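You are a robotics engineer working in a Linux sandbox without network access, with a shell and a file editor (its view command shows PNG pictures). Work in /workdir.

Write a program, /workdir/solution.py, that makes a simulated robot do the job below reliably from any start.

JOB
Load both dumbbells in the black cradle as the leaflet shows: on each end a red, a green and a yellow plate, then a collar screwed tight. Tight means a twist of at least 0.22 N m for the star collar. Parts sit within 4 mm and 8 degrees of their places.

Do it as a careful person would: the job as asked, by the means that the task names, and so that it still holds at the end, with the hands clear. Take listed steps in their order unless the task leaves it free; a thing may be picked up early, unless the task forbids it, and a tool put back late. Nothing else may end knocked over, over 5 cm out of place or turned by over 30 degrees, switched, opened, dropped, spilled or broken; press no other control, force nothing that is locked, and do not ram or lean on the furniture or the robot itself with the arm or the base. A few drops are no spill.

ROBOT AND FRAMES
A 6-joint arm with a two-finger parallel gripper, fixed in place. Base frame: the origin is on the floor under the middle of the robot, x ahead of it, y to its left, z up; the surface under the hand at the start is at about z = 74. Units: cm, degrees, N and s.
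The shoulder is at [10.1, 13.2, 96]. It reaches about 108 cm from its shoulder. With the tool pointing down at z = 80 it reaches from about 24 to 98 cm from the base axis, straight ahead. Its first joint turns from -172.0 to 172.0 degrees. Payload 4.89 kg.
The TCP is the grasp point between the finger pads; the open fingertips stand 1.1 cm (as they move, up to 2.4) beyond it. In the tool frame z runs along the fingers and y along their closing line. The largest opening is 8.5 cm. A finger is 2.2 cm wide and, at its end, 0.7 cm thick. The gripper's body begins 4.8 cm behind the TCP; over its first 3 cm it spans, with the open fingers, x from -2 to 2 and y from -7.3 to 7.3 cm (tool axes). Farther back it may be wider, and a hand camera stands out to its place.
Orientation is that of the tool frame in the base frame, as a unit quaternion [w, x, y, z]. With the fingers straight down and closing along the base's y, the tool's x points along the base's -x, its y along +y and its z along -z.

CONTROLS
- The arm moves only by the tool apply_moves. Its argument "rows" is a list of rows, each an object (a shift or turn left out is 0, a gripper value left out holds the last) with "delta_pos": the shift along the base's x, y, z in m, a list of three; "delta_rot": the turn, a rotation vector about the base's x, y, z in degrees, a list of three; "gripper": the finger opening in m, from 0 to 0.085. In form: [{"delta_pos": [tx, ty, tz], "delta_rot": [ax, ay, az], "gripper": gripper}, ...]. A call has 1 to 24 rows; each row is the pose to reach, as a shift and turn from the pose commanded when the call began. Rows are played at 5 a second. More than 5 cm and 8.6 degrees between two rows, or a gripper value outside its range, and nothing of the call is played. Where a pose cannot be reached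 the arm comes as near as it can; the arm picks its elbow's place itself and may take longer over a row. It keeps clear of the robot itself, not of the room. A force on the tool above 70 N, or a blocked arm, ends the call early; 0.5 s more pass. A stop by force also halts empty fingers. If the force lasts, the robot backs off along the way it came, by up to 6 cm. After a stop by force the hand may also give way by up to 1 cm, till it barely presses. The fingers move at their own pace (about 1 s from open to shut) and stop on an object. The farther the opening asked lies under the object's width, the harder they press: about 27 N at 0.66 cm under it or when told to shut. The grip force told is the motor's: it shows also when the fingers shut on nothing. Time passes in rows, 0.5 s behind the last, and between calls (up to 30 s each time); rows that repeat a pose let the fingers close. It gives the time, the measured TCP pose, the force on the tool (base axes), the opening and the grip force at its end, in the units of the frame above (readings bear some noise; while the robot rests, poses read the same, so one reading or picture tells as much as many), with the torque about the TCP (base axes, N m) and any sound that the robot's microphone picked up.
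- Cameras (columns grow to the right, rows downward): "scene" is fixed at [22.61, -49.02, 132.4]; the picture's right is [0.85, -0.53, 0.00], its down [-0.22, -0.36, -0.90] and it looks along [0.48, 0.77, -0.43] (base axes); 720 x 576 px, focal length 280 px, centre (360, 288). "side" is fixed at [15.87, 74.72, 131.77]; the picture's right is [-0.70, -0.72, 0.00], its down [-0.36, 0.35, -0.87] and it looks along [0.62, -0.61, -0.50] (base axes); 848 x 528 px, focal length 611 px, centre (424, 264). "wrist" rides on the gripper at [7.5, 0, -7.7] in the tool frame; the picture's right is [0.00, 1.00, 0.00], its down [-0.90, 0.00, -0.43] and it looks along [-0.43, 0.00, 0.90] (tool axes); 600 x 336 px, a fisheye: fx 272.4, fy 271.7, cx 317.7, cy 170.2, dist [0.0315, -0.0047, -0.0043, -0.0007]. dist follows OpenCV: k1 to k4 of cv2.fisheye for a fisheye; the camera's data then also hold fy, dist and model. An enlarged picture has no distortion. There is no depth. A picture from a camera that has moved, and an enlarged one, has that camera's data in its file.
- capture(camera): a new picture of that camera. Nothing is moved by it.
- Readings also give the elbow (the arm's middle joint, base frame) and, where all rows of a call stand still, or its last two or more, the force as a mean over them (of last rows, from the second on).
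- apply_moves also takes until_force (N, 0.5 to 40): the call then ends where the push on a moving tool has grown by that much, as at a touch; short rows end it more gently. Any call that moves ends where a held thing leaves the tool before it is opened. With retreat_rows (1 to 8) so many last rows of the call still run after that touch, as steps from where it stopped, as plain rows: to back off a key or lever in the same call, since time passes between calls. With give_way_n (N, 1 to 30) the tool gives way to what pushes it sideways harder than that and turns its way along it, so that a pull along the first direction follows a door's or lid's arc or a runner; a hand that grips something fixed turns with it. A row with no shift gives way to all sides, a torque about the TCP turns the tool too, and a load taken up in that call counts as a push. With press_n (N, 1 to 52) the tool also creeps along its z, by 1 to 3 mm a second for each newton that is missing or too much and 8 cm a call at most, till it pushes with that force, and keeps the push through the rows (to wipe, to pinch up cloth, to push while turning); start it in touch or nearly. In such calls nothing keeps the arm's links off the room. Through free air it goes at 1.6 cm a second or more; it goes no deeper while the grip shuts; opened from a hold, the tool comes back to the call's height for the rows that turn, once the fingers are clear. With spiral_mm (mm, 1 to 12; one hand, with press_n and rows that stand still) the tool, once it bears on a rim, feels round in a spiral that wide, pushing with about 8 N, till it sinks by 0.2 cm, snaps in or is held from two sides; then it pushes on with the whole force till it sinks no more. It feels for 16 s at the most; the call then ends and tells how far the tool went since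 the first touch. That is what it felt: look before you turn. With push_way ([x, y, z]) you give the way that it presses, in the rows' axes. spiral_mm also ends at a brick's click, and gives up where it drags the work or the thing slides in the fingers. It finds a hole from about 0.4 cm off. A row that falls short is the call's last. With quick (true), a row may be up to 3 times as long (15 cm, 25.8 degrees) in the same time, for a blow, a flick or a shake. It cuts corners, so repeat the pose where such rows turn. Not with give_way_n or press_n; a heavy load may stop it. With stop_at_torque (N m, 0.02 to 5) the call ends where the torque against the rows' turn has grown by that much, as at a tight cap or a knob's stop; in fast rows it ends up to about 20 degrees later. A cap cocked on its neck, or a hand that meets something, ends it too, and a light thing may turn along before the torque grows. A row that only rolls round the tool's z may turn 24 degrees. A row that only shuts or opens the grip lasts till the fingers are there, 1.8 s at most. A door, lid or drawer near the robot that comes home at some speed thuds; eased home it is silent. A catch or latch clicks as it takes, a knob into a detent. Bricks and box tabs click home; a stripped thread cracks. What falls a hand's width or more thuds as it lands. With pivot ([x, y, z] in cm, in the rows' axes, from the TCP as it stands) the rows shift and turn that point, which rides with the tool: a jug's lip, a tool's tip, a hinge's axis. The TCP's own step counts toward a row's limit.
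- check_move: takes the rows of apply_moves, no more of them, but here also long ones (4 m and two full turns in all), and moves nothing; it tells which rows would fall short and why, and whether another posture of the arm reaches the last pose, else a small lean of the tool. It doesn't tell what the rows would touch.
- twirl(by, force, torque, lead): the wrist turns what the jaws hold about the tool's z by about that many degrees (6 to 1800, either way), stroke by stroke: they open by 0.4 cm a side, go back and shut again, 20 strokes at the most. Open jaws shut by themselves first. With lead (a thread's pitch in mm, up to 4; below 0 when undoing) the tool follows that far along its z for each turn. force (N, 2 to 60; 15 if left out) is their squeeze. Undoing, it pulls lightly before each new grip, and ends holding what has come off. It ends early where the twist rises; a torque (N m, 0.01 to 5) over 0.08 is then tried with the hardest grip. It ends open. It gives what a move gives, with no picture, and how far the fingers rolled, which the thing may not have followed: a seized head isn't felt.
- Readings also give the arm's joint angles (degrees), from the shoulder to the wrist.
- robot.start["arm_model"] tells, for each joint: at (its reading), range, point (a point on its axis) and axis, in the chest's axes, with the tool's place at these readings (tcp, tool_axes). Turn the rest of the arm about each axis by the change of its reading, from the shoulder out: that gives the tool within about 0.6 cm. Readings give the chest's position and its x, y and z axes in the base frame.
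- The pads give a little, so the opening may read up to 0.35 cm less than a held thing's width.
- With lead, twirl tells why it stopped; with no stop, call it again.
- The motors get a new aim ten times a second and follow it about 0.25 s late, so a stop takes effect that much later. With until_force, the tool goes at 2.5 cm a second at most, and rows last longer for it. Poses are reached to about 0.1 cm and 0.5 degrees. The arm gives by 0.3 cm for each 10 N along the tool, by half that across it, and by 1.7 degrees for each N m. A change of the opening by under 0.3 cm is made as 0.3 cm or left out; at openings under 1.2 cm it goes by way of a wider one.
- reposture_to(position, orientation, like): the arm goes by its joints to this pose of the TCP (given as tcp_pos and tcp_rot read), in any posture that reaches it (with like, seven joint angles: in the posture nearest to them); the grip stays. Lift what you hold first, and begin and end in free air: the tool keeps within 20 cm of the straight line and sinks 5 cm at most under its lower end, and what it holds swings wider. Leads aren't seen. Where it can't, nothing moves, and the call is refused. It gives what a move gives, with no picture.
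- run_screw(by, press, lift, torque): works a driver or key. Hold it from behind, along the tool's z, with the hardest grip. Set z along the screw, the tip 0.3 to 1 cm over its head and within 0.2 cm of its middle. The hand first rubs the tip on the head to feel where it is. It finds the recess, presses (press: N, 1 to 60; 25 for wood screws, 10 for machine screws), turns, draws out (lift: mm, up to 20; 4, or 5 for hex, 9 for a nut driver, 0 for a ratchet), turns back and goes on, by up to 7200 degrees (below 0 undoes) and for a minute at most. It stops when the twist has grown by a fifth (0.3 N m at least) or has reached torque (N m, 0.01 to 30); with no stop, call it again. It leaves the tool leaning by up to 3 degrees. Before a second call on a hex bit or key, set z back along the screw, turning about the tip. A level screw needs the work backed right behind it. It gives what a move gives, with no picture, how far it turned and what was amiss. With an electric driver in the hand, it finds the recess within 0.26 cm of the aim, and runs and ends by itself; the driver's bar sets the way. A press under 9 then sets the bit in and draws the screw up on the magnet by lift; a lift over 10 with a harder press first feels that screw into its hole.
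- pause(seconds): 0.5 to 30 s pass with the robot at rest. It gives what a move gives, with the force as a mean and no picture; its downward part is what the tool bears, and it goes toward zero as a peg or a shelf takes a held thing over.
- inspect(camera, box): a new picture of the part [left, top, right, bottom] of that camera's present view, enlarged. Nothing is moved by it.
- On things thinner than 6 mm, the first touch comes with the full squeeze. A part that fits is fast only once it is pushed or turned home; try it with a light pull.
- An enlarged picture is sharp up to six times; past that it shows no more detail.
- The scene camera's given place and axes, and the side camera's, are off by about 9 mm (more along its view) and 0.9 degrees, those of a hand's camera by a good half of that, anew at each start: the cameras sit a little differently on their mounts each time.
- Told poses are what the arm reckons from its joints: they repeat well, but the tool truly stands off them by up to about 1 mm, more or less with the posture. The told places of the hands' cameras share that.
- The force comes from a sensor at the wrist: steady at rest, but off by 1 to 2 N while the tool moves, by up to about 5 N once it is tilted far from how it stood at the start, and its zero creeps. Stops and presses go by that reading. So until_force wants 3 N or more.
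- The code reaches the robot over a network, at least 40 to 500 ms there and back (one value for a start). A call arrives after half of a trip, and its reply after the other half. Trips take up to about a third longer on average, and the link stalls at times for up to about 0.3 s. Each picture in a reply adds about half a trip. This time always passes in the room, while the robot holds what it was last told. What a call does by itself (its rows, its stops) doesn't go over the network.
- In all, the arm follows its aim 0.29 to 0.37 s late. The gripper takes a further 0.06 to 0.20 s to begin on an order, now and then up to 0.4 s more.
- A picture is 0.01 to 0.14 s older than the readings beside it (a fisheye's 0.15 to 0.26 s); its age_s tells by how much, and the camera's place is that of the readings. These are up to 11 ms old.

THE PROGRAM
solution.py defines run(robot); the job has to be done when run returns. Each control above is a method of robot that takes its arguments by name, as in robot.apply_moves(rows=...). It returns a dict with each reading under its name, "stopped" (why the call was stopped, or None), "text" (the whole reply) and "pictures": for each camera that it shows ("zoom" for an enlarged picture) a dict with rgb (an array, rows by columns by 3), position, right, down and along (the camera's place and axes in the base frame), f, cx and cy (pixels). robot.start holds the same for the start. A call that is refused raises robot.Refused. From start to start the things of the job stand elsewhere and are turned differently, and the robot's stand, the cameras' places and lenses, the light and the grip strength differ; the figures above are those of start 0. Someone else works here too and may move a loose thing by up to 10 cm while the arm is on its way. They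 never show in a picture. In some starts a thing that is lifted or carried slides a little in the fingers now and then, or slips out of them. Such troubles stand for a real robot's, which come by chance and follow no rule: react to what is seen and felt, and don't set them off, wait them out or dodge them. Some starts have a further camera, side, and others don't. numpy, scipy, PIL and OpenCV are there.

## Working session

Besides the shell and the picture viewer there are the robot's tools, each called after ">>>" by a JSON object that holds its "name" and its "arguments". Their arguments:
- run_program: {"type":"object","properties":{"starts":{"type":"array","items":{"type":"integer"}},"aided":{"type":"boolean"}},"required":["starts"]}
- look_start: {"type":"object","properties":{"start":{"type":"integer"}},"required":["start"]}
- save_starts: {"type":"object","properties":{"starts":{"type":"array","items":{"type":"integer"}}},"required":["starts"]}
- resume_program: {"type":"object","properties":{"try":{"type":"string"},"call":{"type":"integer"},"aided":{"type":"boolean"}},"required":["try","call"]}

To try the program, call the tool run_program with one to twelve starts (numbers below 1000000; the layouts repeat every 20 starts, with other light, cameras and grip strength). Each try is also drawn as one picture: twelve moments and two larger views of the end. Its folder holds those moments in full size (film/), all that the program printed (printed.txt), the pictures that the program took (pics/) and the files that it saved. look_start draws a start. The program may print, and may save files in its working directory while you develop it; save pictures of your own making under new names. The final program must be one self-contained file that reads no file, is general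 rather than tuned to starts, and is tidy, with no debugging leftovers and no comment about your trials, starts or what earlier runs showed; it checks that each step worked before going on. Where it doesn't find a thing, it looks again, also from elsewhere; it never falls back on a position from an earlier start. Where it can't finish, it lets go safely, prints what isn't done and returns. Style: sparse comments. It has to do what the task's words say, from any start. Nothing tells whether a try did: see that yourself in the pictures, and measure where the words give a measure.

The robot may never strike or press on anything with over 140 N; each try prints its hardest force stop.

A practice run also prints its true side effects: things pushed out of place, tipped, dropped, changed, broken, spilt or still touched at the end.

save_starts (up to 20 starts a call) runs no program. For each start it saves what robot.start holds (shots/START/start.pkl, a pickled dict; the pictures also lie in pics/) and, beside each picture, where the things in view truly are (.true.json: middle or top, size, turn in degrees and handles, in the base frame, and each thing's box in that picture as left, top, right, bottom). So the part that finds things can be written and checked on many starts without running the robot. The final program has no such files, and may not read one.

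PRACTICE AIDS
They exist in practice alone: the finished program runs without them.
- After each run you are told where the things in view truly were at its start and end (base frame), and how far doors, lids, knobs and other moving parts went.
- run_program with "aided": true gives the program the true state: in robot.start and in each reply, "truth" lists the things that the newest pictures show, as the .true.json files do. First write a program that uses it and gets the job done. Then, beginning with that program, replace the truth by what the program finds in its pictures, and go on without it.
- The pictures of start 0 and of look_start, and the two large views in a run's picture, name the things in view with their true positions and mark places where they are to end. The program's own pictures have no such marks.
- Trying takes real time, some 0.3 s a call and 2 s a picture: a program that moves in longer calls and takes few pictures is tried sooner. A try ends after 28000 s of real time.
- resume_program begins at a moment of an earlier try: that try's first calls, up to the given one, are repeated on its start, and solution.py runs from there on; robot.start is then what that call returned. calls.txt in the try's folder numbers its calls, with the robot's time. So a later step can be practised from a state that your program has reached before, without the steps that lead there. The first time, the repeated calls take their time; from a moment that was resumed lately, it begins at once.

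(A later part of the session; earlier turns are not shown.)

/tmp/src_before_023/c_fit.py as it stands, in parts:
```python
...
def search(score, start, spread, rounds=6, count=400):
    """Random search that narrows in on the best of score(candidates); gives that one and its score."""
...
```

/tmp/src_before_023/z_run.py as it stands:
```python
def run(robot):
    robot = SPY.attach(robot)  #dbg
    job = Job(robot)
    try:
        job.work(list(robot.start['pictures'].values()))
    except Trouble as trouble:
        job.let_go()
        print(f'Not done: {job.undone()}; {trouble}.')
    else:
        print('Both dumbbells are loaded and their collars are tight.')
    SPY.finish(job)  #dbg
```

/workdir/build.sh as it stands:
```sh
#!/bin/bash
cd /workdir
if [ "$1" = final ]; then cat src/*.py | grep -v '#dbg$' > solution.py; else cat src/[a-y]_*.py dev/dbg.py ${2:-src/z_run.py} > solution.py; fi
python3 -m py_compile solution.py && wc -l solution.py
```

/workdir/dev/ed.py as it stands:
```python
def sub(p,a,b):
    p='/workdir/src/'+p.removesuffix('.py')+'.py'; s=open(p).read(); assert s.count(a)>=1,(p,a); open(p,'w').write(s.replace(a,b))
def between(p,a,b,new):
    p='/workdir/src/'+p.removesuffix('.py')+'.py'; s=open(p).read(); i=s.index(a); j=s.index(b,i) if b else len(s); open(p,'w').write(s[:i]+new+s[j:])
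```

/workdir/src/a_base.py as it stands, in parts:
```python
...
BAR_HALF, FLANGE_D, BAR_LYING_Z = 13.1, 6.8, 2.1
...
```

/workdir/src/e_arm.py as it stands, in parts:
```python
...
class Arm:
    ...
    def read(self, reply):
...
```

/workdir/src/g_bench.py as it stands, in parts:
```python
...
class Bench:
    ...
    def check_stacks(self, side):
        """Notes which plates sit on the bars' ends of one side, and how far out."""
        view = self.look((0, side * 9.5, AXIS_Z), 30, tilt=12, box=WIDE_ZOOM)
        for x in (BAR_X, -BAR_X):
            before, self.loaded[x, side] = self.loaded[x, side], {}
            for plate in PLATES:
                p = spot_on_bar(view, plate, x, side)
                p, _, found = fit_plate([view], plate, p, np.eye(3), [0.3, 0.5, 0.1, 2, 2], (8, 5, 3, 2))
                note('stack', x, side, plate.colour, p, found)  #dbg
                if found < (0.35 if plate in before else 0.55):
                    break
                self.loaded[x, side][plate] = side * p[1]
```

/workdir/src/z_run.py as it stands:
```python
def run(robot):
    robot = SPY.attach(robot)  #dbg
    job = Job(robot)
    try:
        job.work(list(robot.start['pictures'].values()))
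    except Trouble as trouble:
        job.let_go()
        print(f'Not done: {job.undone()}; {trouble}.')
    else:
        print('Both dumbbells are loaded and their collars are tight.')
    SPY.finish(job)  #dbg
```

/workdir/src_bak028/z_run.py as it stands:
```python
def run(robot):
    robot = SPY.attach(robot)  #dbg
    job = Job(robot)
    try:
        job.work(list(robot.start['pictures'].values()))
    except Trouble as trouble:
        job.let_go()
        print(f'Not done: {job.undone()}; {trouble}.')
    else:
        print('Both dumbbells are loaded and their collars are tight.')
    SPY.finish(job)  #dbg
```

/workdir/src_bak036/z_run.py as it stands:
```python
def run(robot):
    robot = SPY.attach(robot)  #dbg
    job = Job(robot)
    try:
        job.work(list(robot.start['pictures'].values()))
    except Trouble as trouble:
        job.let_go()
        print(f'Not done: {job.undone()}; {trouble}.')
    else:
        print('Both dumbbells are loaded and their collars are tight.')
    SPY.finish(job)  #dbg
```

>>> {"name": "resume_program", "arguments": {"try": "038_start84", "call": 636, "aided": true}}

```text
start 84: the program ran to its end; ended at 1671 s after 260 calls; force stops 0; side effects: none; picture: runs/042_start84/film.png
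truly, at the start (base frame, cm): dumbbell bar middle [63.3, 30.7, 76.1], turned 173.0 degrees; large red plate middle [86.5, 44.1, 80.3], turned 0.0 degrees; medium green plate middle [86.5, 48.5, 79.6], turned 0.0 degrees; small yellow plate middle [86.5, 39.7, 78.6], turned 0.0 degrees; large red plate middle [86.5, 26.5, 80.3], turned 0.0 degrees; medium green plate middle [86.5, 35.3, 79.6], turned 0.0 degrees; small yellow plate middle [86.5, 30.9, 78.6], turned 0.0 degrees; dumbbell bar middle [64.7, -20.4, 76.1], turned 87.0 degrees; large red plate middle [86.5, -21.3, 80.3], turned 0.0 degrees; medium green plate middle [86.5, -16.9, 79.6], turned 0.0 degrees; small yellow plate middle [86.5, -12.5, 78.6], turned 0.0 degrees; large red plate middle [86.5, -25.7, 80.3], turned 0.0 degrees; medium green plate middle [86.5, -30.1, 79.6], turned 0.0 degrees; small yellow plate middle [86.5, -34.5, 78.6], turned 0.0 degrees; star collar middle [62.1, 1.2, 74.9], turned 178.0 degrees; star collar middle [74.4, 24.9, 74.9], turned 175.0 degrees
truly, at the end (base frame, cm): dumbbell bar middle [72.0, 6.7, 84.5], turned 180.0 degrees; large red plate middle [72.0, 14.2, 84.4], turned 0.0 degrees; medium green plate middle [72.0, 15.6, 84.4], turned 0.0 degrees; small yellow plate middle [72.0, 16.8, 84.4], turned 180.0 degrees; large red plate middle [86.0, 14.6, 84.4], turned 4.0 degrees; medium green plate middle [86.0, 15.9, 84.4], turned 4.0 degrees; small yellow plate middle [86.0, 17.1, 84.4], turned 4.0 degrees; dumbbell bar middle [86.0, 6.9, 84.5], turned 0.0 degrees; large red plate middle [86.0, -0.6, 84.4], turned 0.0 degrees; medium green plate middle [86.0, -2.0, 84.4], turned 0.0 degrees; small yellow plate middle [86.0, -5.0, 84.4], turned 0.0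 degrees; large red plate middle [72.0, -0.8, 84.4], turned 0.0 degrees; medium green plate middle [72.0, -2.1, 84.4], turned 0.0 degrees; small yellow plate middle [86.5, -34.5, 78.6], turned 0.0 degrees; star collar middle [62.1, 1.2, 74.9], turned 178.0 degrees; star collar middle [74.4, 24.9, 74.9], turned 175.0 degrees
Setback in load_plate: a plate stands where the hand has no room.
Setback in load_plate: stopped in row 2: the held thing left the tool; the commanded pose is now the measured one.
```

```bash
cd /workdir; for r in 042_start84; do echo == $r; grep -v "shot\|cradled\|racks\| stack\|stock" runs/$r/log.txt | cut -c1-200 | head -70; done
```

```text
== 042_start84
  17 1209.1 stray? green 0.82 [-2.00 -43.00 3.50]
  24 1227.5 examined green [-0.44 -47.51 2.56] [0.06 -0.47 0.88] 0.18
  24 1227.5 stray? green 0.48 [-2.50 -47.50 1.00]
  30 1239.8 examined green [-0.93 -47.68 2.64] [0.01 -0.53 0.85] 0.18
  30 1239.8 stray? green 0.38 [-6.00 -11.00 6.00]
  36 1253.6 examined green [-6.94 -9.02 10.50] [-0.01 1.00 0.03] 0.52
  36 1253.6 stray? yellow 0.56 [14.00 -2.50 1.00]
  42 1267.0 examined yellow [15.93 -2.01 0.65] [-0.01 -0.01 1.00] 0.72
  42 1267.0 STEP load_plate (green (-7.00 -1))
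  42 1267.0 TROUBLE a plate stands where the hand has no room
  56 1289.1 stray? yellow 0.59 [13.50 -2.00 1.00]
  62 1304.8 examined yellow [15.92 -2.01 0.65] [-0.02 -0.00 1.00] 0.72
  62 1304.8 STEP load_plate (yellow (7.00 -1))
  63 1304.8 drag [15.92 -2.01 0.65] [0.00 4.00 0.00] (-104.37 [-0.10 0.21 -0.00])
  83 1346.8 stray? yellow 0.58 [14.00 -0.50 1.00]
  89 1362.2 examined yellow [16.08 1.14 0.58] [-0.05 0.00 1.00] 0.76
  89 1362.2 STEP load_plate (yellow (7.00 -1))
  90 1362.2 drag [16.08 1.14 0.58] [0.00 4.00 0.00] (-103.67 [-0.10 0.44 -0.00])
 114 1411.5 stray? yellow 0.53 [14.00 2.50 1.00]
 120 1427.0 examined yellow [16.25 4.26 0.59] [-0.04 0.00 1.00] 0.81
 120 1427.0 STEP load_plate (yellow (7.00 -1))
 127 1427.0 wall [18.25 5.47 2.68] (-60.00 [0.03 -0.02 -0.00]) [0.00 -2.40 2.02] [-22.98 -30.00 0.55] (0.00 [0.00 0.00 0.00])
 131 1438.9 plate again [16.25 4.26 0.59] [16.18 4.29 0.65] 0.99
 134 1445.7 feel_in [0.00 0.00 0.00] 1.37 1.10 [0.00 -0.21 -0.32]
 135 1447.6 wall grip 3.23 [1.20 0.39 1.11]
 143 1465.3 set down [-22.98 -27.60 2.57] [0.03 0.06 0.29]
 145 1470.0 leave bore 0 -2.09 [0.72 0.46 0.25] T bench [-23.06 -29.91 0.51] tool [0.11 -2.33 5.72] yaw -90.0 tilt 180
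 152 1482.9 examined yellow [-23.14 -30.01 0.66] [-0.05 0.00 1.00] 0.75
 152 1482.9 STEP load_plate (yellow (7.00 -1))
 157 1482.9 pinch [-27.28 -32.00 0.47] (-37.74 [1.60 -0.06 -0.00]) [-1.90 0.00 4.19] True
 161 1494.9 plate again [-23.14 -30.01 0.66] [-23.14 -30.00 0.70] 0.92 T bench [-23.06 -29.91 0.51] tool [-1.83 -0.14 7.93] yaw -90.0 tilt 180
 165 1502.5 take 1.12 [-0.68 -2.33 -1.42]
 166 1505.4 plate plan None (0.50 12)
 170 1515.7    !! stopped in row 2: the held thing left the tool; the commanded pose is now the measured one | sound: None
 170 1515.7 TROUBLE stopped in row 2: the held thing left the tool; the commanded pose is now the measured one
 184 1536.8 stray? yellow 0.73 [6.00 -15.50 3.50]
 190 1552.7 examined yellow [7.11 -15.31 4.24] [0.01 1.00 -0.02] 0.76
 190 1552.7 STEP load_plate (yellow (7.00 -1))
 198 1552.7 drag [7.11 -15.31 4.24] [-6.00 0.04 -0.00] (-105.00 [0.00 0.70 -0.00])
 218 1598.8 stray? yellow 0.75 [3.00 -15.00 3.50]
 224 1615.0 examined yellow [1.39 -14.69 4.10] [-0.17 -0.98 0.01] 0.77
 224 1615.0 STEP load_plate (yellow (7.00 -1))
 226 1615.0 pinch [0.63 -14.52 9.24] (-10.00 [-0.01 -0.15 -0.00]) [0.00 0.00 5.20] True
 230 1622.0 plate again [1.39 -14.69 4.10] [1.36 -14.73 4.08] 1.00 T bench [1.44 -14.60 4.01] tool [-0.06 0.10 8.91] yaw -10.0 tilt 90
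 234 1629.3 take 1.08 [0.79 -0.01 0.51]
 235 1632.2 plate plan None (0.50 12)
 241 1639.1 plate in hand [-0.08 -0.07 -0.07] 1.00 T bench [6.94 -15.00 10.31] tool [0.10 0.03 5.39] yaw -1.0 tilt 91
 244 1646.5 feel_in [0.00 0.00 0.00] 1.90 1.45 [1.04 -1.91 1.72]
 245 1648.5 home -0.62 11.87 [2.06 -1.52 0.41] T bench [7.03 -11.80 10.41] tool [0.03 0.08 5.40] yaw -1.0 tilt 90
```

View /workdir/runs/042_start84/film.png

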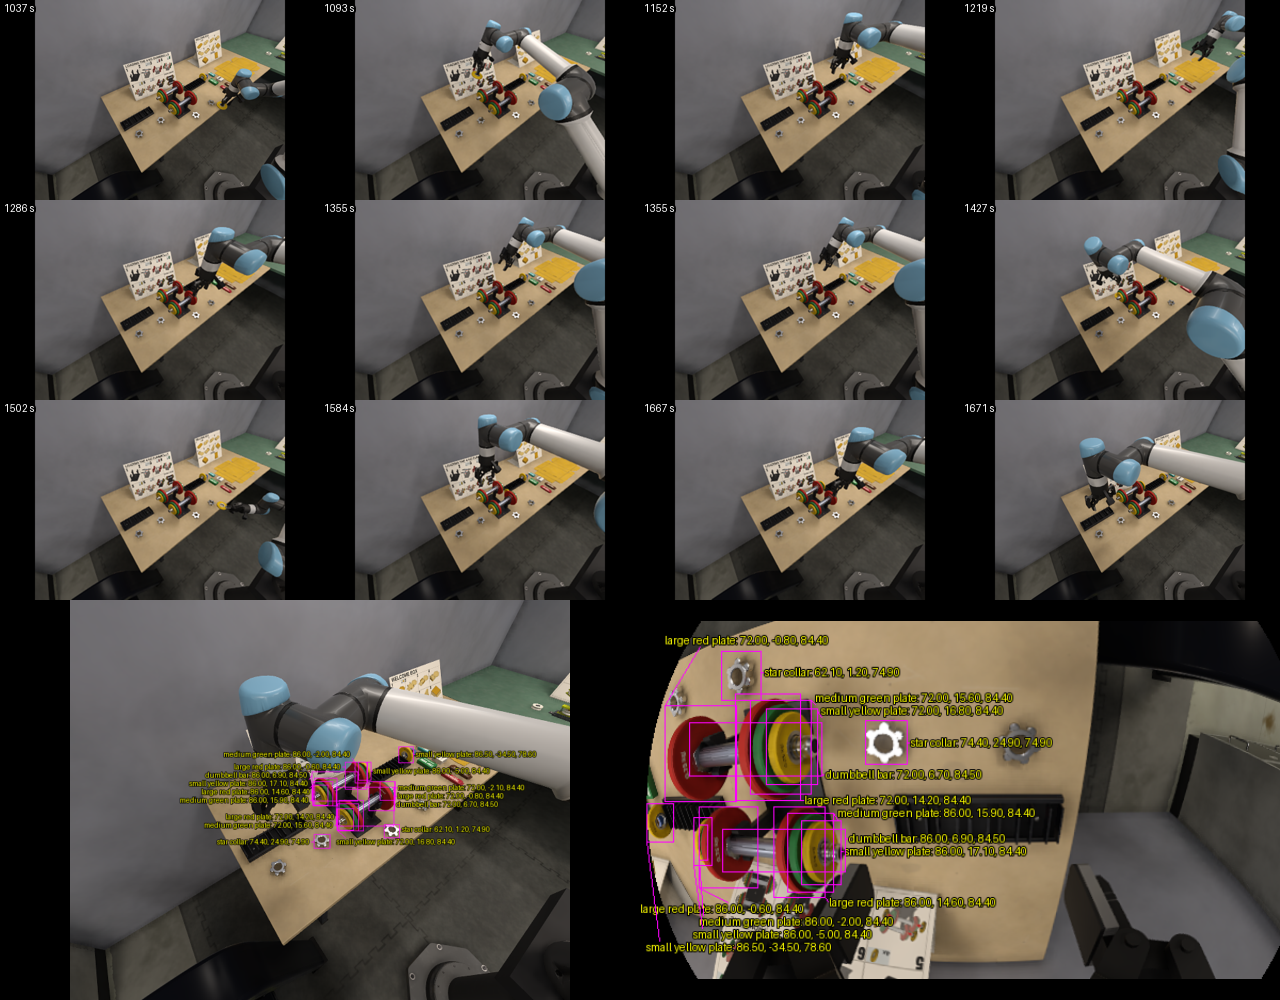

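```bash
cd /workdir && grep " stack" runs/042_start84/log.txt | grep -- "-7.00 -1" | cut -c1-120; cat src/d_find.py | sed -n 1,255p | grep -n "def " ; for f in runs/037*/log.txt runs/034*/log.txt; do grep " stack" $f; done | awk '{c=$6; v=$NF; printf "%s %.1f\n", c, int(v*10)/10}' | sort | uniq -c
```

```text
   9 1196.7 stack -7.00 -1 red [-7.02 -7.67 10.41] 0.94
   9 1196.7 stack -7.00 -1 green [-6.99 -9.22 10.39] 0.54
  48 1276.8 stack -7.00 -1 red [-7.02 -7.63 10.40] 0.86
  48 1276.8 stack -7.00 -1 green [-6.98 -9.12 10.39] 0.64
  48 1276.8 stack -7.00 -1 yellow [-7.00 -7.94 10.40] 0.42
  75 1334.5 stack -7.00 -1 red [-7.01 -7.66 10.41] 0.92
  75 1334.5 stack -7.00 -1 green [-6.98 -9.21 10.39] 0.55
  75 1334.5 stack -7.00 -1 yellow [-7.02 -7.97 10.40] 0.41
 106 1399.2 stack -7.00 -1 red [-7.00 -7.66 10.40] 0.90
 106 1399.2 stack -7.00 -1 green [-6.96 -9.20 10.39] 0.55
 106 1399.2 stack -7.00 -1 yellow [-7.01 -7.97 10.40] 0.42
 176 1524.4 stack -7.00 -1 red [-7.02 -7.63 10.40] 0.84
 176 1524.4 stack -7.00 -1 green [-6.98 -9.21 10.39] 0.57
 176 1524.4 stack -7.00 -1 yellow [-7.00 -7.93 10.40] 0.43
 210 1586.5 stack -7.00 -1 red [-7.04 -7.64 10.40] 0.83
 210 1586.5 stack -7.00 -1 green [-7.00 -9.23 10.39] 0.59
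 210 1586.5 stack -7.00 -1 yellow [-7.00 -7.94 10.40] 0.43
 252 1658.4 stack -7.00 -1 red [-7.01 -7.64 10.40] 0.86
 252 1658.4 stack -7.00 -1 green [-6.98 -9.12 10.39] 0.66
 252 1658.4 stack -7.00 -1 yellow [-7.01 -7.96 10.40] 0.42
3:def rough_cradle(view):
18:def calibrate(views, eye, reaches):
22:    def shape(x):
32:def warmth(view):
37:def table_warmth(view):
43:def surfaces(view, wood):
56:    def __init__(self, view, wood, z):
59:    def patch(self, half):
64:    def mean(image, region):
67:    def peaks(self, score, least, apart):
72:def spot_collars(view, wood, cover=()):
93:def spot_bars(view, wood):
107:def fit_lying(view, wood, parts, p, yaw, reaches, cover=()):
109:    def shape(x):
117:def fit_collar(view, p, R=np.eye(3), spread=(0.4, 0.4, 20)):
122:    def score(tried):
135:def spot_plates(view, plate, side):
151:def spot_on_bar(view, plate, x, side):
159:def fit_plate(views, plate, p, R, spread, reaches, cover=()):
163:    def axes(x):
171:def unexplained(view, plate, known):
177:def spot_strays(views, plate, known):
191:def pose_stray(views, plate, place, known, others):
206:    def score(tried):
224:def plate_shade(view, plate):
233:def find_leaflet(view, wood):
247:def find_table_edge(view, wood):
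    125 green 0.0
      1 green 0.1
      3 green 0.2
      1 green 0.3
     42 green 0.5
     84 green 0.6
     59 green 0.7
    220 green 0.8
    832 green 0.9
     58 green 1.0
      7 red 0.0
     84 red 0.5
    195 red 0.6
    317 red 0.7
    531 red 0.8
    297 red 0.9
      1 red 1.0
    115 yellow 0.0
     12 yellow 0.1
     22 yellow 0.2
     63 yellow 0.3
     30 yellow 0.4
     11 yellow 0.5
      5 yellow 0.6
     31 yellow 0.7
     79 yellow 0.8
    531 yellow 0.9
    396 yellow 1.0
```

```bash
cd /workdir && sed -n 151,170p src/d_find.py; python3 - <<'EOF'
import glob,re,collections
H=collections.defaultdict(list)
for f in sorted(glob.glob('runs/02[789]*/log.txt')+glob.glob('runs/03[4-9]*/log.txt')+glob.glob('runs/04*/log.txt')):
    prev=None
    for l in open(f):
        m=re.search(r' stack (\S+) (\S+) (\w+) \[(\S+) (\S+) (\S+)\] (\S+)',l)
        if not m: continue
        c=m[3]; out=float(m[5])*float(m[2]); fo=float(m[7])
        gap=out-prev if c!='red' else out-6.2
        prev=out
        H[c,gap>0.7].append((fo,round(gap,2),f[5:16]))
import numpy as np
for k,v in sorted(H.items()):
    a=np.array([x[0] for x in v]); print(k,len(v),np.histogram(a,np.arange(0,1.11,0.1))[0])
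    print('    ',[x for x in sorted(v) if (k[1] and 0.2<x[0]<0.52) or (not k[1] and x[0]>0.5)][:30])
EOF
```

```text
def spot_on_bar(view, plate, x, side):
    """The place along a bar's end where a plate's colour shows most."""
    arc, ys = np.radians(np.arange(-60, 40, 4.0)), side * np.arange(6, 14, 0.1)
    rim = np.c_[np.sin(arc), 0 * arc, np.cos(arc)] * plate.radius + (x, 0, AXIS_Z - 0.1)
    seen = view.read(colour_map(view.rgb, plate.colour), rim + ys[:, None, None] * Y).mean(1)
    return vec(x, ys[ndimage.uniform_filter1d(seen, int(plate.thick * 10) | 1).argmax()], AXIS_Z - 0.1)


def fit_plate(views, plate, p, R, spread, reaches, cover=()):
    """Centre, axes and share found of a plate whose axis is near R's y."""
    body, images = plate_part(plate), [-plate_shade(view, plate) for view in views]

    def axes(x):
        return R @ rot(X, x[3]) @ rot(Z, x[4])

    x, found = fit_outline(lambda x: placed([body], x[:3], axes(x)), [*p, 0, 0], spread, views, images, reaches,
                           0.15, cover)
    return x[:3], axes(x), found


('green', False) 336 [336   0   0   0   0   0   0   0   0   0   0]
     []
('green', True) 2910 [   7    1    4    1    1  169  178  127  496 1816  110]
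     [(0.28, 5.95, '041_start88'), (0.28, 5.96, '037_start88'), (0.28, 5.98, '037_start88'), (0.29, 5.94, '037_start88'), (0.31, 6.26, '037_start88'), (0.46, 3.61, '027_start58'), (0.51, 1.62, '027_start42')]
('red', False) 12 [10  0  0  0  0  1  1  0  0  0  0]
     [(0.6, 0.68, '028_start54'), (0.65, 0.69, '028_start69')]
('red', True) 3250 [   6    0    0    2    1  238  518  634 1141  701    9]
     [(0.39, 0.91, '042_start84'), (0.39, 0.93, '042_start84'), (0.46, 0.99, '042_start84'), (0.5, 0.98, '034_start80'), (0.51, 0.84, '034_start78'), (0.51, 1.17, '027_start58'), (0.51, 1.33, '027_start49'), (0.51, 1.37, '037_start89')]
('yellow', False) 595 [265  34  94 135  67   0   0   0   0   0   0]
     []
('yellow', True) 2301 [  14    2    1    0    0   13   20   71  173 1118  889]
     []
```

```bash
cd /workdir && python3 - <<'EOF'
import glob,re,collections
for f in sorted(glob.glob('runs/02[789]*/log.txt')+glob.glob('runs/03[4-9]*/log.txt')+glob.glob('runs/04*/log.txt')):
    prev=None
    for l in open(f):
        m=re.search(r' stack (\S+) (\S+) (\w+) \[(\S+) (\S+) (\S+)\] (\S+)',l)
        if not m: continue
        c=m[3]; out=float(m[5])*float(m[2]); fo=float(m[7])
        gap=out-prev if c!='red' else 1
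        prev=out
        if gap>0.7 and (0.08<fo<0.5 or (out>12.6 and fo>0.3)): print(f[5:16],l.strip())
EOF
grep -n "shot" runs/042_start84/log.txt | sed -n 1,6p
```

```text
027_start58 508  705.2 stack -7.00 1 green [-6.99 10.91 10.39] 0.46
028_start61 323  586.4 stack 7.00 1 green [7.00 13.90 10.40] 0.09
037_start84 434  798.2 stack 7.00 -1 yellow [6.97 -12.20 10.40] 0.18
037_start88 239  418.4 stack 7.00 1 green [6.96 13.31 10.40] 0.29
037_start88 257  453.0 stack 7.00 1 green [6.96 13.33 10.40] 0.28
037_start88 269  474.1 stack 7.00 1 green [6.96 13.33 10.40] 0.28
037_start88 319  562.9 stack 7.00 1 green [6.98 13.37 10.40] 0.18
037_start88 436  779.6 stack -7.00 -1 green [-7.02 -13.98 10.40] 0.31
038_start84 10  802.3 stack 7.00 -1 yellow [6.96 -12.22 10.40] 0.18
041_start88 8  423.0 stack 7.00 1 green [6.97 13.30 10.40] 0.28
042_start84 174 1521.6 stack 7.00 1 red [7.04 7.13 10.40] 0.39
042_start84 176 1524.4 stack 7.00 -1 yellow [6.98 -14.29 10.40] 0.20
042_start84 208 1583.7 stack 7.00 1 red [7.04 7.11 10.40] 0.39
042_start84 250 1655.6 stack 7.00 1 red [7.01 7.19 10.40] 0.46
1:   5 1191.1    shot 0 run/<module>
2:   7 1193.9    shot 1 check_stacks/survey
9:   9 1196.7    shot 2 check_stacks/survey
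15:  11 1199.5    shot 3 survey/run
16:  13 1202.8    shot 4 survey/run
17:  15 1205.8    shot 5 survey/run
```

```bash
cd /workdir && python3 - <<'EOF'
import glob,re,collections,numpy as np
H=collections.defaultdict(list)
for f in sorted(glob.glob('runs/02[789]*/log.txt')+glob.glob('runs/03[4-9]*/log.txt')+glob.glob('runs/04*/log.txt')):
    prev=None
    for l in open(f):
        m=re.search(r' stack (\S+) (\S+) (\w+) \[(\S+) (\S+) (\S+)\] (\S+)',l)
        if not m: continue
        c=m[3]; out=float(m[5])*float(m[2]); fo=float(m[7])
        gap=out-prev if c!='red' else out
        prev=out
        if fo>0.22: H[c].append(gap)
for c,v in H.items():
    v=np.array(v); b=np.arange(-3,3,0.2) if c!='red' else np.arange(5,10,0.2)
    print(c,v.min(),v.max(),[(round(x,1),n) for x,n in zip(b,np.histogram(v,b)[0]) if n])
EOF
cat > /tmp/e2.py <<'EOF'
exec(open('/workdir/dev/ed.py').read())
sub('g_bench','''            before, self.loaded[x, side] = self.loaded[x, side], {}
''','''            before, self.loaded[x, side], inner = self.loaded[x, side], {}, 0
''')
sub('g_bench','''                if found < (0.35 if plate in before else 0.55):
                    break
                self.loaded[x, side][plate] = side * p[1]
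''','''                if found < (0.25 if plate in before else 0.42) or not inner + 0.4 < side * p[1] < BAR_HALF:
                    break
                inner = self.loaded[x, side][plate] = side * p[1]
''')
EOF
python3 /tmp/e2.py
```

```text
red 6.88 10.29 [(np.float64(6.8), np.int64(341)), (np.float64(7.0), np.int64(893)), (np.float64(7.2), np.int64(493)), (np.float64(7.4), np.int64(886)), (np.float64(7.6), np.int64(618)), (np.float64(7.8), np.int64(1)), (np.float64(8.2), np.int64(1))]
green 1.2599999999999998 6.260000000000001 [(np.float64(1.2), np.int64(67)), (np.float64(1.4), np.int64(1130)), (np.float64(1.6), np.int64(1442)), (np.float64(2.6), np.int64(1))]
yellow -1.6500000000000004 3.49 [(np.float64(-1.8), np.int64(6)), (np.float64(-1.6), np.int64(121)), (np.float64(-1.4), np.int64(145)), (np.float64(-1.2), np.int64(9)), (np.float64(1.0), np.int64(1950)), (np.float64(1.2), np.int64(86)), (np.float64(2.4), np.int64(1)), (np.float64(2.6), np.int64(54))]
```

```bash
cd /workdir && ./build.sh dbg dev/ex19.py
```

```text
2159 solution.py
```

>>> {"name": "run_program", "arguments": {"starts": [201,203,206,210,213,218], "aided": true}}

```text
start 201: the program ran to its end; ended at 4733 s after 2219 calls; force stops 0; side effects: none; picture: runs/043_start201/film.png
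truly, at the start (base frame, cm): dumbbell bar middle [57.3, 17.6, 76.1], turned -177.0 degrees; large red plate middle [81.5, 29.1, 80.3], turned 0.0 degrees; medium green plate middle [81.5, 33.5, 79.6], turned 0.0 degrees; small yellow plate middle [81.5, 24.7, 78.6], turned 0.0 degrees; large red plate middle [81.5, 11.5, 80.3], turned 0.0 degrees; medium green plate middle [81.5, 20.3, 79.6], turned 0.0 degrees; small yellow plate middle [81.5, 15.9, 78.6], turned 0.0 degrees; dumbbell bar middle [68.3, -31.6, 76.1], turned 100.0 degrees; large red plate middle [81.5, -36.3, 80.3], turned 0.0 degrees; medium green plate middle [81.5, -31.9, 79.6], turned 0.0 degrees; small yellow plate middle [81.5, -27.5, 78.6], turned 0.0 degrees; large red plate middle [81.5, -40.7, 80.3], turned 0.0 degrees; medium green plate middle [81.5, -45.1, 79.6], turned 0.0 degrees; small yellow plate middle [81.5, -49.5, 78.6], turned 0.0 degrees; star collar middle [56.3, -7.7, 74.9], turned 145.0 degrees; star collar middle [76.9, 5.0, 74.9], turned -80.0 degrees
truly, at the end (base frame, cm): dumbbell bar middle [81.0, -8.3, 84.5], turned 180.0 degrees; large red plate middle [67.0, -0.8, 84.4], turned 0.0 degrees; medium green plate middle [67.0, 0.6, 84.4], turned 0.0 degrees; small yellow plate middle [67.1, 1.8, 84.4], turned 0.0 degrees; large red plate middle [81.0, -0.8, 84.4], turned 180.0 degrees; medium green plate middle [81.0, 0.6, 84.4], turned 0.0 degrees; small yellow plate middle [81.0, 1.8, 84.4], turned 180.0 degrees; dumbbell bar middle [67.0, -8.3, 84.5], turned 0.0 degrees; large red plate middle [81.0, -15.8, 84.4], turned 180.0 degrees; medium green plate middle [81.0, -17.1, 84.4], turned -180.0 degrees; small yellow plate middle [80.9, -18.3, 84.4],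 turned 0.0 degrees; large red plate middle [67.0, -15.8, 84.4], turned 0.0 degrees; medium green plate middle [67.0, -17.1, 84.4], turned 0.0 degrees; small yellow plate middle [67.0, -18.4, 84.4], turned 0.0 degrees; star collar middle [81.0, 3.2, 84.5], turned -180.0 degrees; star collar middle [81.0, -19.8, 84.5], turned -180.0 degrees
Setback in load_plate: dropped on purpose.
Setback in load_plate: dropped on purpose.
Setback in load_plate: dropped on purpose.
Setback in load_plate: dropped on purpose.
Setback in load_plate: dropped on purpose.
Setback in mount_collar: dropped on purpose.
Setback in mount_collar: a collar is not where it was.
Setback in mount_collar: a collar is not where it was.
Setback in mount_collar: a collar is not where it was.
Setback in mount_collar: a collar is not where it was.
Setback in mount_collar: dropped on purpose.
Setback in mount_collar: dropped on purpose.
Setback in mount_collar: a collar is not where it was.
Setback in mount_collar: a collar has been moved.
Setback in mount_collar: a collar has been moved.
Setback in mount_collar: a collar has been moved.
Setback in mount_collar: a collar is not where it was.
Setback in mount_collar: a collar was not found.
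Setback in mount_collar: a collar is not where it was.
Setback in mount_collar: a collar is not where it was.
Setback in mount_collar: a collar was not found.
Setback in mount_collar: a collar is not where it was.
Setback in mount_collar: a collar was not found.
Setback in mount_collar: a collar is not where it was.
Setback in mount_collar: a collar was not found.
Setback in mount_collar: a collar is not where it was.
Setback in mount_collar: a collar was not found.
Setback in mount_collar: a collar is not where it was.
Setback in mount_collar: a collar was not found.
Setback in mount_collar: a collar is not where it was.
Setback in mount_collar: a collar is not where it was.
Not done: 0 bar(s) to lay in, 0 plate(s) to load, 1 collar(s) to tighten; a collar is not where it was.

start 203: the program ran to its end; ended at 4089 s after 2040 calls; force stops 0; side effects: none; picture: runs/043_start203/film.png
truly, at the start (base frame, cm): dumbbell bar middle [57.7, 27.5, 76.1], turned -177.0 degrees; large red plate middle [76.5, 34.1, 80.3], turned 0.0 degrees; medium green plate middle [76.5, 38.5, 79.6], turned 0.0 degrees; small yellow plate middle [76.5, 29.7, 78.6], turned 0.0 degrees; large red plate middle [76.5, 16.5, 80.3], turned 0.0 degrees; medium green plate middle [76.5, 25.3, 79.6], turned 0.0 degrees; small yellow plate middle [76.5, 20.9, 78.6], turned 0.0 degrees; dumbbell bar middle [55.4, -34.8, 76.1], turned 113.0 degrees; large red plate middle [76.5, -31.3, 80.3], turned 0.0 degrees; medium green plate middle [76.5, -26.9, 79.6], turned 0.0 degrees; small yellow plate middle [76.5, -22.5, 78.6], turned 0.0 degrees; large red plate middle [76.5, -35.7, 80.3], turned 0.0 degrees; medium green plate middle [76.5, -40.1, 79.6], turned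 0.0 degrees; small yellow plate middle [76.5, -44.5, 78.6], turned 0.0 degrees; star collar middle [76.0, -14.8, 74.9], turned -154.0 degrees; star collar middle [65.7, 31.3, 74.9], turned 15.0 degrees
truly, at the end (base frame, cm): dumbbell bar middle [76.0, -3.3, 84.5], turned 0.0 degrees; large red plate middle [62.1, 4.2, 84.5], turned 0.0 degrees; medium green plate middle [62.1, 5.6, 84.5], turned 0.0 degrees; small yellow plate middle [62.1, 6.7, 84.5], turned 0.0 degrees; large red plate middle [76.0, 4.2, 84.4], turned 0.0 degrees; medium green plate middle [76.0, 5.6, 84.4], turned 0.0 degrees; small yellow plate middle [76.0, 6.8, 84.4], turned 0.0 degrees; dumbbell bar middle [62.0, -3.3, 84.5], turned 0.0 degrees; large red plate middle [76.0, -10.8, 84.4], turned 0.0 degrees; medium green plate middle [76.0, -12.1, 84.4], turned 0.0 degrees; small yellow plate middle [75.9, -13.3, 84.4], turned -180.0 degrees; large red plate middle [62.0, -10.8, 84.4], turned 0.0 degrees; medium green plate middle [62.0, -12.2, 84.4], turned 0.0 degrees; small yellow plate middle [62.0, -13.4, 84.4], turned -180.0 degrees; star collar middle [76.0, -14.8, 84.5], turned -180.0 degrees; star collar middle [74.0, 13.9, 76.5], turned -138.0 degrees
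Setback in load_plate: stopped in row 5: the held thing left the tool; the commanded pose is now the measured one.
Setback in load_plate: stopped in row 5: the held thing left the tool; the commanded pose is now the measured one.
Setback in load_plate: dropped on purpose.
Setback in load_plate: dropped on purpose.
Setback in load_plate: dropped on purpose.
Setback in load_plate: dropped on purpose.
Setback in load_plate: stopped in row 5: the held thing left the tool; the commanded pose is now the measured one.
Setback in load_plate: stopped in row 10: the held thing left the tool; the commanded pose is now the measured one.
Setback in load_plate: dropped on purpose.
Setback in load_plate: dropped on purpose.
Setback in mount_collar: dropped on purpose.
Setback in mount_collar: dropped on purpose.
Setback in mount_collar: dropped on purpose.
Setback in mount_collar: a collar was not found.
Setback in mount_collar: a collar was not found.
Setback in mount_collar: a collar is not where it was.
Setback in mount_collar: a collar is not where it was.
Setback in mount_collar: a collar was not found.
Setback in mount_collar: a collar is not where it was.
Setback in mount_collar: a collar was not found.
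Setback in mount_collar: a collar was not found.
Setback in mount_collar: a collar is not where it was.
Setback in mount_collar: a collar was not found.
Setback in mount_collar: a collar is not where it was.
Setback in mount_collar: a collar is not where it was.
Setback in mount_collar: a collar is not where it was.
Setback in mount_collar: a collar is not where it was.
Not done: 0 bar(s) to lay in, 0 plate(s) to load, 1 collar(s) to tighten; a collar is not where it was.

start 206: the program ran to its end; ended at 2403 s after 1187 calls; force stops 0; side effects: none; picture: runs/043_start206/film.png
truly, at the start (base frame, cm): dumbbell bar middle [70.0, 31.8, 76.1], turned 176.0 degrees; large red plate middle [91.5, 39.1, 80.3], turned 0.0 degrees; medium green plate middle [91.5, 43.5, 79.6], turned 0.0 degrees; small yellow plate middle [91.5, 34.7, 78.6], turned 0.0 degrees; large red plate middle [91.5, 21.5, 80.3], turned 0.0 degrees; medium green plate middle [91.5, 30.3, 79.6], turned 0.0 degrees; small yellow plate middle [91.5, 25.9, 78.6], turned 0.0 degrees; dumbbell bar middle [70.4, -23.9, 76.1], turned 92.0 degrees; large red plate middle [91.5, -26.3, 80.3], turned 0.0 degrees; medium green plate middle [91.5, -21.9, 79.6], turned 0.0 degrees; small yellow plate middle [91.5, -17.5, 78.6], turned 0.0 degrees; large red plate middle [91.5, -30.7, 80.3], turned 0.0 degrees; medium green plate middle [91.5, -35.1, 79.6], turned 0.0 degrees; small yellow plate middle [91.5, -39.5, 78.6], turned 0.0 degrees; star collar middle [97.4, -9.9, 74.9], turned 130.0 degrees; star collar middle [95.7, 13.4, 74.9], turned 56.0 degrees
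truly, at the end (base frame, cm): dumbbell bar middle [77.0, 1.7, 84.5], turned 0.0 degrees; large red plate middle [77.0, 9.2, 84.4], turned -180.0 degrees; medium green plate middle [77.0, 10.6, 84.4], turned -180.0 degrees; small yellow plate middle [77.0, 11.8, 84.4], turned -180.0 degrees; large red plate middle [91.0, 9.3, 84.4], turned 0.0 degrees; medium green plate middle [91.0, 10.6, 84.4], turned -180.0 degrees; small yellow plate middle [91.0, 11.8, 84.4], turned -180.0 degrees; dumbbell bar middle [91.0, 1.8, 84.5], turned 0.0 degrees; large red plate middle [91.0, -5.7, 84.4], turned 0.0 degrees; medium green plate middle [91.0, -7.1, 84.4], turned 0.0 degrees; small yellow plate middle [90.4, -15.6, 77.0], turned 105.0 degrees; large red plate middle [77.0, -5.8, 84.4], turned -180.0 degrees; medium green plate middle [77.0, -7.1, 84.4], turned -180.0 degrees; small yellow plate middle [91.5, -39.5, 78.6], turned 0.0 degrees; star collar middle [68.1, 38.1, 74.9], turned 91.0 degrees; star collar middle [68.0, 13.9, 74.9], turned 31.0 degrees
Setback in bring_out_collar: a collar has been moved.
Setback in load_plate: dropped on purpose.
Setback in load_plate: dropped on purpose.
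Setback in load_plate: dropped on purpose.
Setback in load_plate: dropped on purpose.
Setback in load_plate: a plate stands where the hand has no room.
Setback in load_plate: stopped in row 3: the held thing left the tool; the commanded pose is now the measured one.
Setback in load_plate: dropped on purpose.
Setback in load_plate: dropped on purpose.
Setback in load_plate: a part lies where the hand has no room.
Setback in load_plate: a part lies where the hand has no room.
Setback in load_plate: a part lies where the hand has no room.
Setback in load_plate: a part lies where the hand has no room.
Setback in load_plate: a part lies where the hand has no room.
Setback in load_plate: a part lies where the hand has no room.
Setback in load_plate: a part lies where the hand has no room.
Setback in load_plate: a part lies where the hand has no room.
Setback in load_plate: a part lies where the hand has no room.
Setback in load_plate: a part lies where the hand has no room.
Setback in load_plate: a part lies where the hand has no room.
Setback in load_plate: a part lies where the hand has no room.
Setback in load_plate: a part lies where the hand has no room.
Not done: 0 bar(s) to lay in, 2 plate(s) to load, 4 collar(s) to tighten; a part lies where the hand has no room.

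start 210: the program ran to its end; ended at 3988 s after 1971 calls; force stops 0; side effects: none; picture: runs/043_start210/film.png
truly, at the start (base frame, cm): dumbbell bar middle [63.7, -29.7, 76.1], turned 131.0 degrees; large red plate middle [81.7, -33.5, 80.3], turned 0.0 degrees; medium green plate middle [84.9, -30.4, 79.6], turned 0.0 degrees; small yellow plate middle [78.6, -36.6, 78.6], turned 0.0 degrees; large red plate middle [69.3, -46.0, 80.3], turned 0.0 degrees; medium green plate middle [75.5, -39.7, 79.6], turned 0.0 degrees; small yellow plate middle [72.4, -42.9, 78.6], turned 0.0 degrees; dumbbell bar middle [24.4, -69.7, 76.1], turned 65.0 degrees; large red plate middle [35.5, -79.8, 80.3], turned 0.0 degrees; medium green plate middle [38.6, -76.7, 79.6], turned 0.0 degrees; small yellow plate middle [41.7, -73.5, 78.6], turned 0.0 degrees; large red plate middle [32.4, -82.9, 80.3], turned 0.0 degrees; medium green plate middle [29.3, -86.0, 79.6], turned 0.0 degrees; small yellow plate middle [26.2, -89.1, 78.6], turned 0.0 degrees; star collar middle [34.5, -53.0, 74.9], turned -91.0 degrees; star collar middle [69.6, -58.5, 74.9], turned -107.0 degrees
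truly, at the end (base frame, cm): dumbbell bar middle [45.1, -49.7, 84.5], turned -45.0 degrees; large red plate middle [50.4, -44.4, 84.4], turned -45.0 degrees; medium green plate middle [51.4, -43.5, 84.5], turned -45.0 degrees; small yellow plate middle [52.2, -42.6, 84.4], turned -45.0 degrees; large red plate middle [60.3, -54.2, 84.4], turned -45.0 degrees; medium green plate middle [61.2, -53.3, 84.4], turned 135.0 degrees; small yellow plate middle [62.1, -52.4, 84.4], turned -45.0 degrees; dumbbell bar middle [55.0, -59.5, 84.5], turned -45.0 degrees; large red plate middle [49.7, -64.8, 84.5], turned -45.0 degrees; medium green plate middle [48.7, -65.8, 84.5], turned -45.0 degrees; small yellow plate middle [47.8, -66.6, 84.5], turned 135.0 degrees; large red plate middle [39.8, -55.0, 84.4], turned -45.0 degrees; medium green plate middle [38.8, -55.9, 84.4], turned -45.0 degrees; small yellow plate middle [38.0, -56.8, 84.4], turned -45.0 degrees; star collar middle [53.2, -41.5, 84.5], turned -45.0 degrees; star collar middle [49.5, -40.9, 76.6], turned 163.0 degrees
Setback in load_plate: dropped on purpose.
Setback in load_plate: dropped on purpose.
Setback in load_plate: dropped on purpose.
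Setback in load_plate: dropped on purpose.
Setback in load_plate: dropped on purpose.
Setback in load_plate: dropped on purpose.
Setback in mount_collar: dropped on purpose.
Setback in mount_collar: dropped on purpose.
Setback in mount_collar: dropped on purpose.
Setback in mount_collar: a collar was not found.
Setback in mount_collar: a collar is not where it was.
Setback in mount_collar: a collar is not where it was.
Setback in mount_collar: a collar was not found.
Setback in mount_collar: a collar was not found.
Setback in mount_collar: a collar was not found.
Setback in mount_collar: a collar was not found.
Setback in mount_collar: a collar was not found.
Setback in mount_collar: a collar was not found.
Setback in mount_collar: a collar was not found.
Setback in mount_collar: a collar was not found.
Setback in mount_collar: a collar was not found.
Setback in mount_collar: a collar was not found.
Setback in mount_collar: a collar was not found.
Not done: 0 bar(s) to lay in, 0 plate(s) to load, 1 collar(s) to tighten; a collar was not found.

start 213: the program ran to its end; ended at 3757 s after 1608 calls; force stops 0; side effects: none; picture: runs/043_start213/film.png
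truly, at the start (base frame, cm): dumbbell bar middle [60.2, 19.5, 76.1], turned -168.0 degrees; large red plate middle [81.5, 29.1, 80.3], turned 0.0 degrees; medium green plate middle [81.5, 33.5, 79.6], turned 0.0 degrees; small yellow plate middle [81.5, 24.7, 78.6], turned 0.0 degrees; large red plate middle [81.5, 11.5, 80.3], turned 0.0 degrees; medium green plate middle [81.5, 20.3, 79.6], turned 0.0 degrees; small yellow plate middle [81.5, 15.9, 78.6], turned 0.0 degrees; dumbbell bar middle [59.1, -37.8, 76.1], turned 96.0 degrees; large red plate middle [81.5, -36.3, 80.3], turned 0.0 degrees; medium green plate middle [81.5, -31.9, 79.6], turned 0.0 degrees; small yellow plate middle [81.5, -27.5, 78.6], turned 0.0 degrees; large red plate middle [81.5, -40.7, 80.3], turned 0.0 degrees; medium green plate middle [81.5, -45.1, 79.6], turned 0.0 degrees; small yellow plate middle [81.5, -49.5, 78.6], turned 0.0 degrees; star collar middle [56.7, -16.2, 74.9], turned 74.0 degrees; star collar middle [56.5, -1.2, 74.9], turned 136.0 degrees
truly, at the end (base frame, cm): dumbbell bar middle [81.0, -8.0, 84.5], turned 0.0 degrees; large red plate middle [66.9, -0.7, 84.5], turned 180.0 degrees; medium green plate middle [66.9, 0.7, 84.4], turned 180.0 degrees; small yellow plate middle [66.9, 1.9, 84.5], turned 0.0 degrees; large red plate middle [81.0, -0.5, 84.4], turned 0.0 degrees; medium green plate middle [81.0, 0.8, 84.4], turned 0.0 degrees; small yellow plate middle [81.0, 2.0, 84.5], turned 0.0 degrees; dumbbell bar middle [67.0, -8.2, 84.5], turned 180.0 degrees; large red plate middle [80.9, -15.5, 84.5], turned 0.0 degrees; medium green plate middle [80.9, -16.9, 84.5], turned 0.0 degrees; small yellow plate middle [80.9, -18.1, 84.5], turned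 0.0 degrees; large red plate middle [66.9, -15.7, 84.5], turned 180.0 degrees; medium green plate middle [66.9, -17.0, 84.5], turned 180.0 degrees; small yellow plate middle [66.9, -18.2, 84.5], turned 180.0 degrees; star collar middle [81.0, -19.5, 84.5], turned -180.0 degrees; star collar middle [67.0, -19.7, 84.5], turned 0.0 degrees
Setback in load_plate: dropped on purpose.
Setback in load_plate: dropped on purpose.
Setback in load_plate: dropped on purpose.
Setback in load_plate: dropped on purpose.
Setback in load_plate: dropped on purpose.
Setback in load_plate: dropped on purpose.
Setback in mount_collar: dropped on purpose.
Setback in mount_collar: dropped on purpose.
Setback in mount_collar: dropped on purpose.
Setback in mount_collar: dropped on purpose.
Both dumbbells are loaded and their collars are tight.

start 218: the program ran to its end; ended at 2215 s after 1200 calls; force stops 0; side effects: none; picture: runs/043_start218/film.png
truly, at the start (base frame, cm): dumbbell bar middle [65.1, 27.9, 76.1], turned 173.0 degrees; large red plate middle [86.5, 39.1, 80.3], turned 0.0 degrees; medium green plate middle [86.5, 43.5, 79.6], turned 0.0 degrees; small yellow plate middle [86.5, 34.7, 78.6], turned 0.0 degrees; large red plate middle [86.5, 21.5, 80.3], turned 0.0 degrees; medium green plate middle [86.5, 30.3, 79.6], turned 0.0 degrees; small yellow plate middle [86.5, 25.9, 78.6], turned 0.0 degrees; dumbbell bar middle [60.3, -27.8, 76.1], turned 96.0 degrees; large red plate middle [86.5, -26.3, 80.3], turned 0.0 degrees; medium green plate middle [86.5, -21.9, 79.6], turned 0.0 degrees; small yellow plate middle [86.5, -17.5, 78.6], turned 0.0 degrees; large red plate middle [86.5, -30.7, 80.3], turned 0.0 degrees; medium green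 plate middle [86.5, -35.1, 79.6], turned 0.0 degrees; small yellow plate middle [86.5, -39.5, 78.6], turned 0.0 degrees; star collar middle [75.8, -18.4, 74.9], turned -11.0 degrees; star collar middle [83.0, 14.5, 74.9], turned -151.0 degrees
truly, at the end (base frame, cm): dumbbell bar middle [72.0, 1.7, 84.5], turned -180.0 degrees; large red plate middle [72.0, 9.2, 84.4], turned -180.0 degrees; medium green plate middle [72.0, 10.6, 84.4], turned 0.0 degrees; small yellow plate middle [72.0, 11.8, 84.4], turned 180.0 degrees; large red plate middle [86.0, 9.6, 84.4], turned -180.0 degrees; medium green plate middle [86.0, 10.9, 84.4], turned 0.0 degrees; small yellow plate middle [86.0, 12.1, 84.4], turned 180.0 degrees; dumbbell bar middle [86.0, 2.1, 84.5], turned 0.0 degrees; large red plate middle [86.0, -5.4, 84.4], turned 1.0 degrees; medium green plate middle [86.0, -6.8, 84.4], turned 0.0 degrees; small yellow plate middle [86.0, -10.0, 77.7], turned -87.0 degrees; large red plate middle [72.0, -5.8, 84.4], turned 0.0 degrees; medium green plate middle [72.0, -7.1, 84.4], turned 0.0 degrees; small yellow plate middle [86.5, -39.5, 78.6], turned 0.0 degrees; star collar middle [75.8, -18.4, 74.9], turned -11.0 degrees; star collar middle [61.9, 10.9, 74.9], turned -148.0 degrees
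Setback in load_plate: stopped in row 5: the held thing left the tool; the commanded pose is now the measured one.
Setback in load_plate: dropped on purpose.
Setback in load_plate: dropped on purpose.
Setback in load_plate: dropped on purpose.
Setback in load_plate: dropped on purpose.
Setback in load_plate: dropped on purpose.
Setback in load_plate: dropped on purpose.
Setback in load_plate: a plate stands where the hand has no room.
Setback in load_plate: a plate stands where the hand has no room.
Setback in load_plate: a plate stands where the hand has no room.
Setback in load_plate: a plate stands where the hand has no room.
Setback in load_plate: a plate stands where the hand has no room.
Setback in load_plate: a plate stands where the hand has no room.
Setback in load_plate: a plate stands where the hand has no room.
Setback in load_plate: a plate stands where the hand has no room.
Setback in load_plate: a plate stands where the hand has no room.
Setback in load_plate: a plate stands where the hand has no room.
Setback in load_plate: a plate stands where the hand has no room.
Setback in load_plate: a plate stands where the hand has no room.
Setback in load_plate: a plate stands where the hand has no room.
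Not done: 0 bar(s) to lay in, 2 plate(s) to load, 4 collar(s) to tighten; a plate stands where the hand has no room.
```

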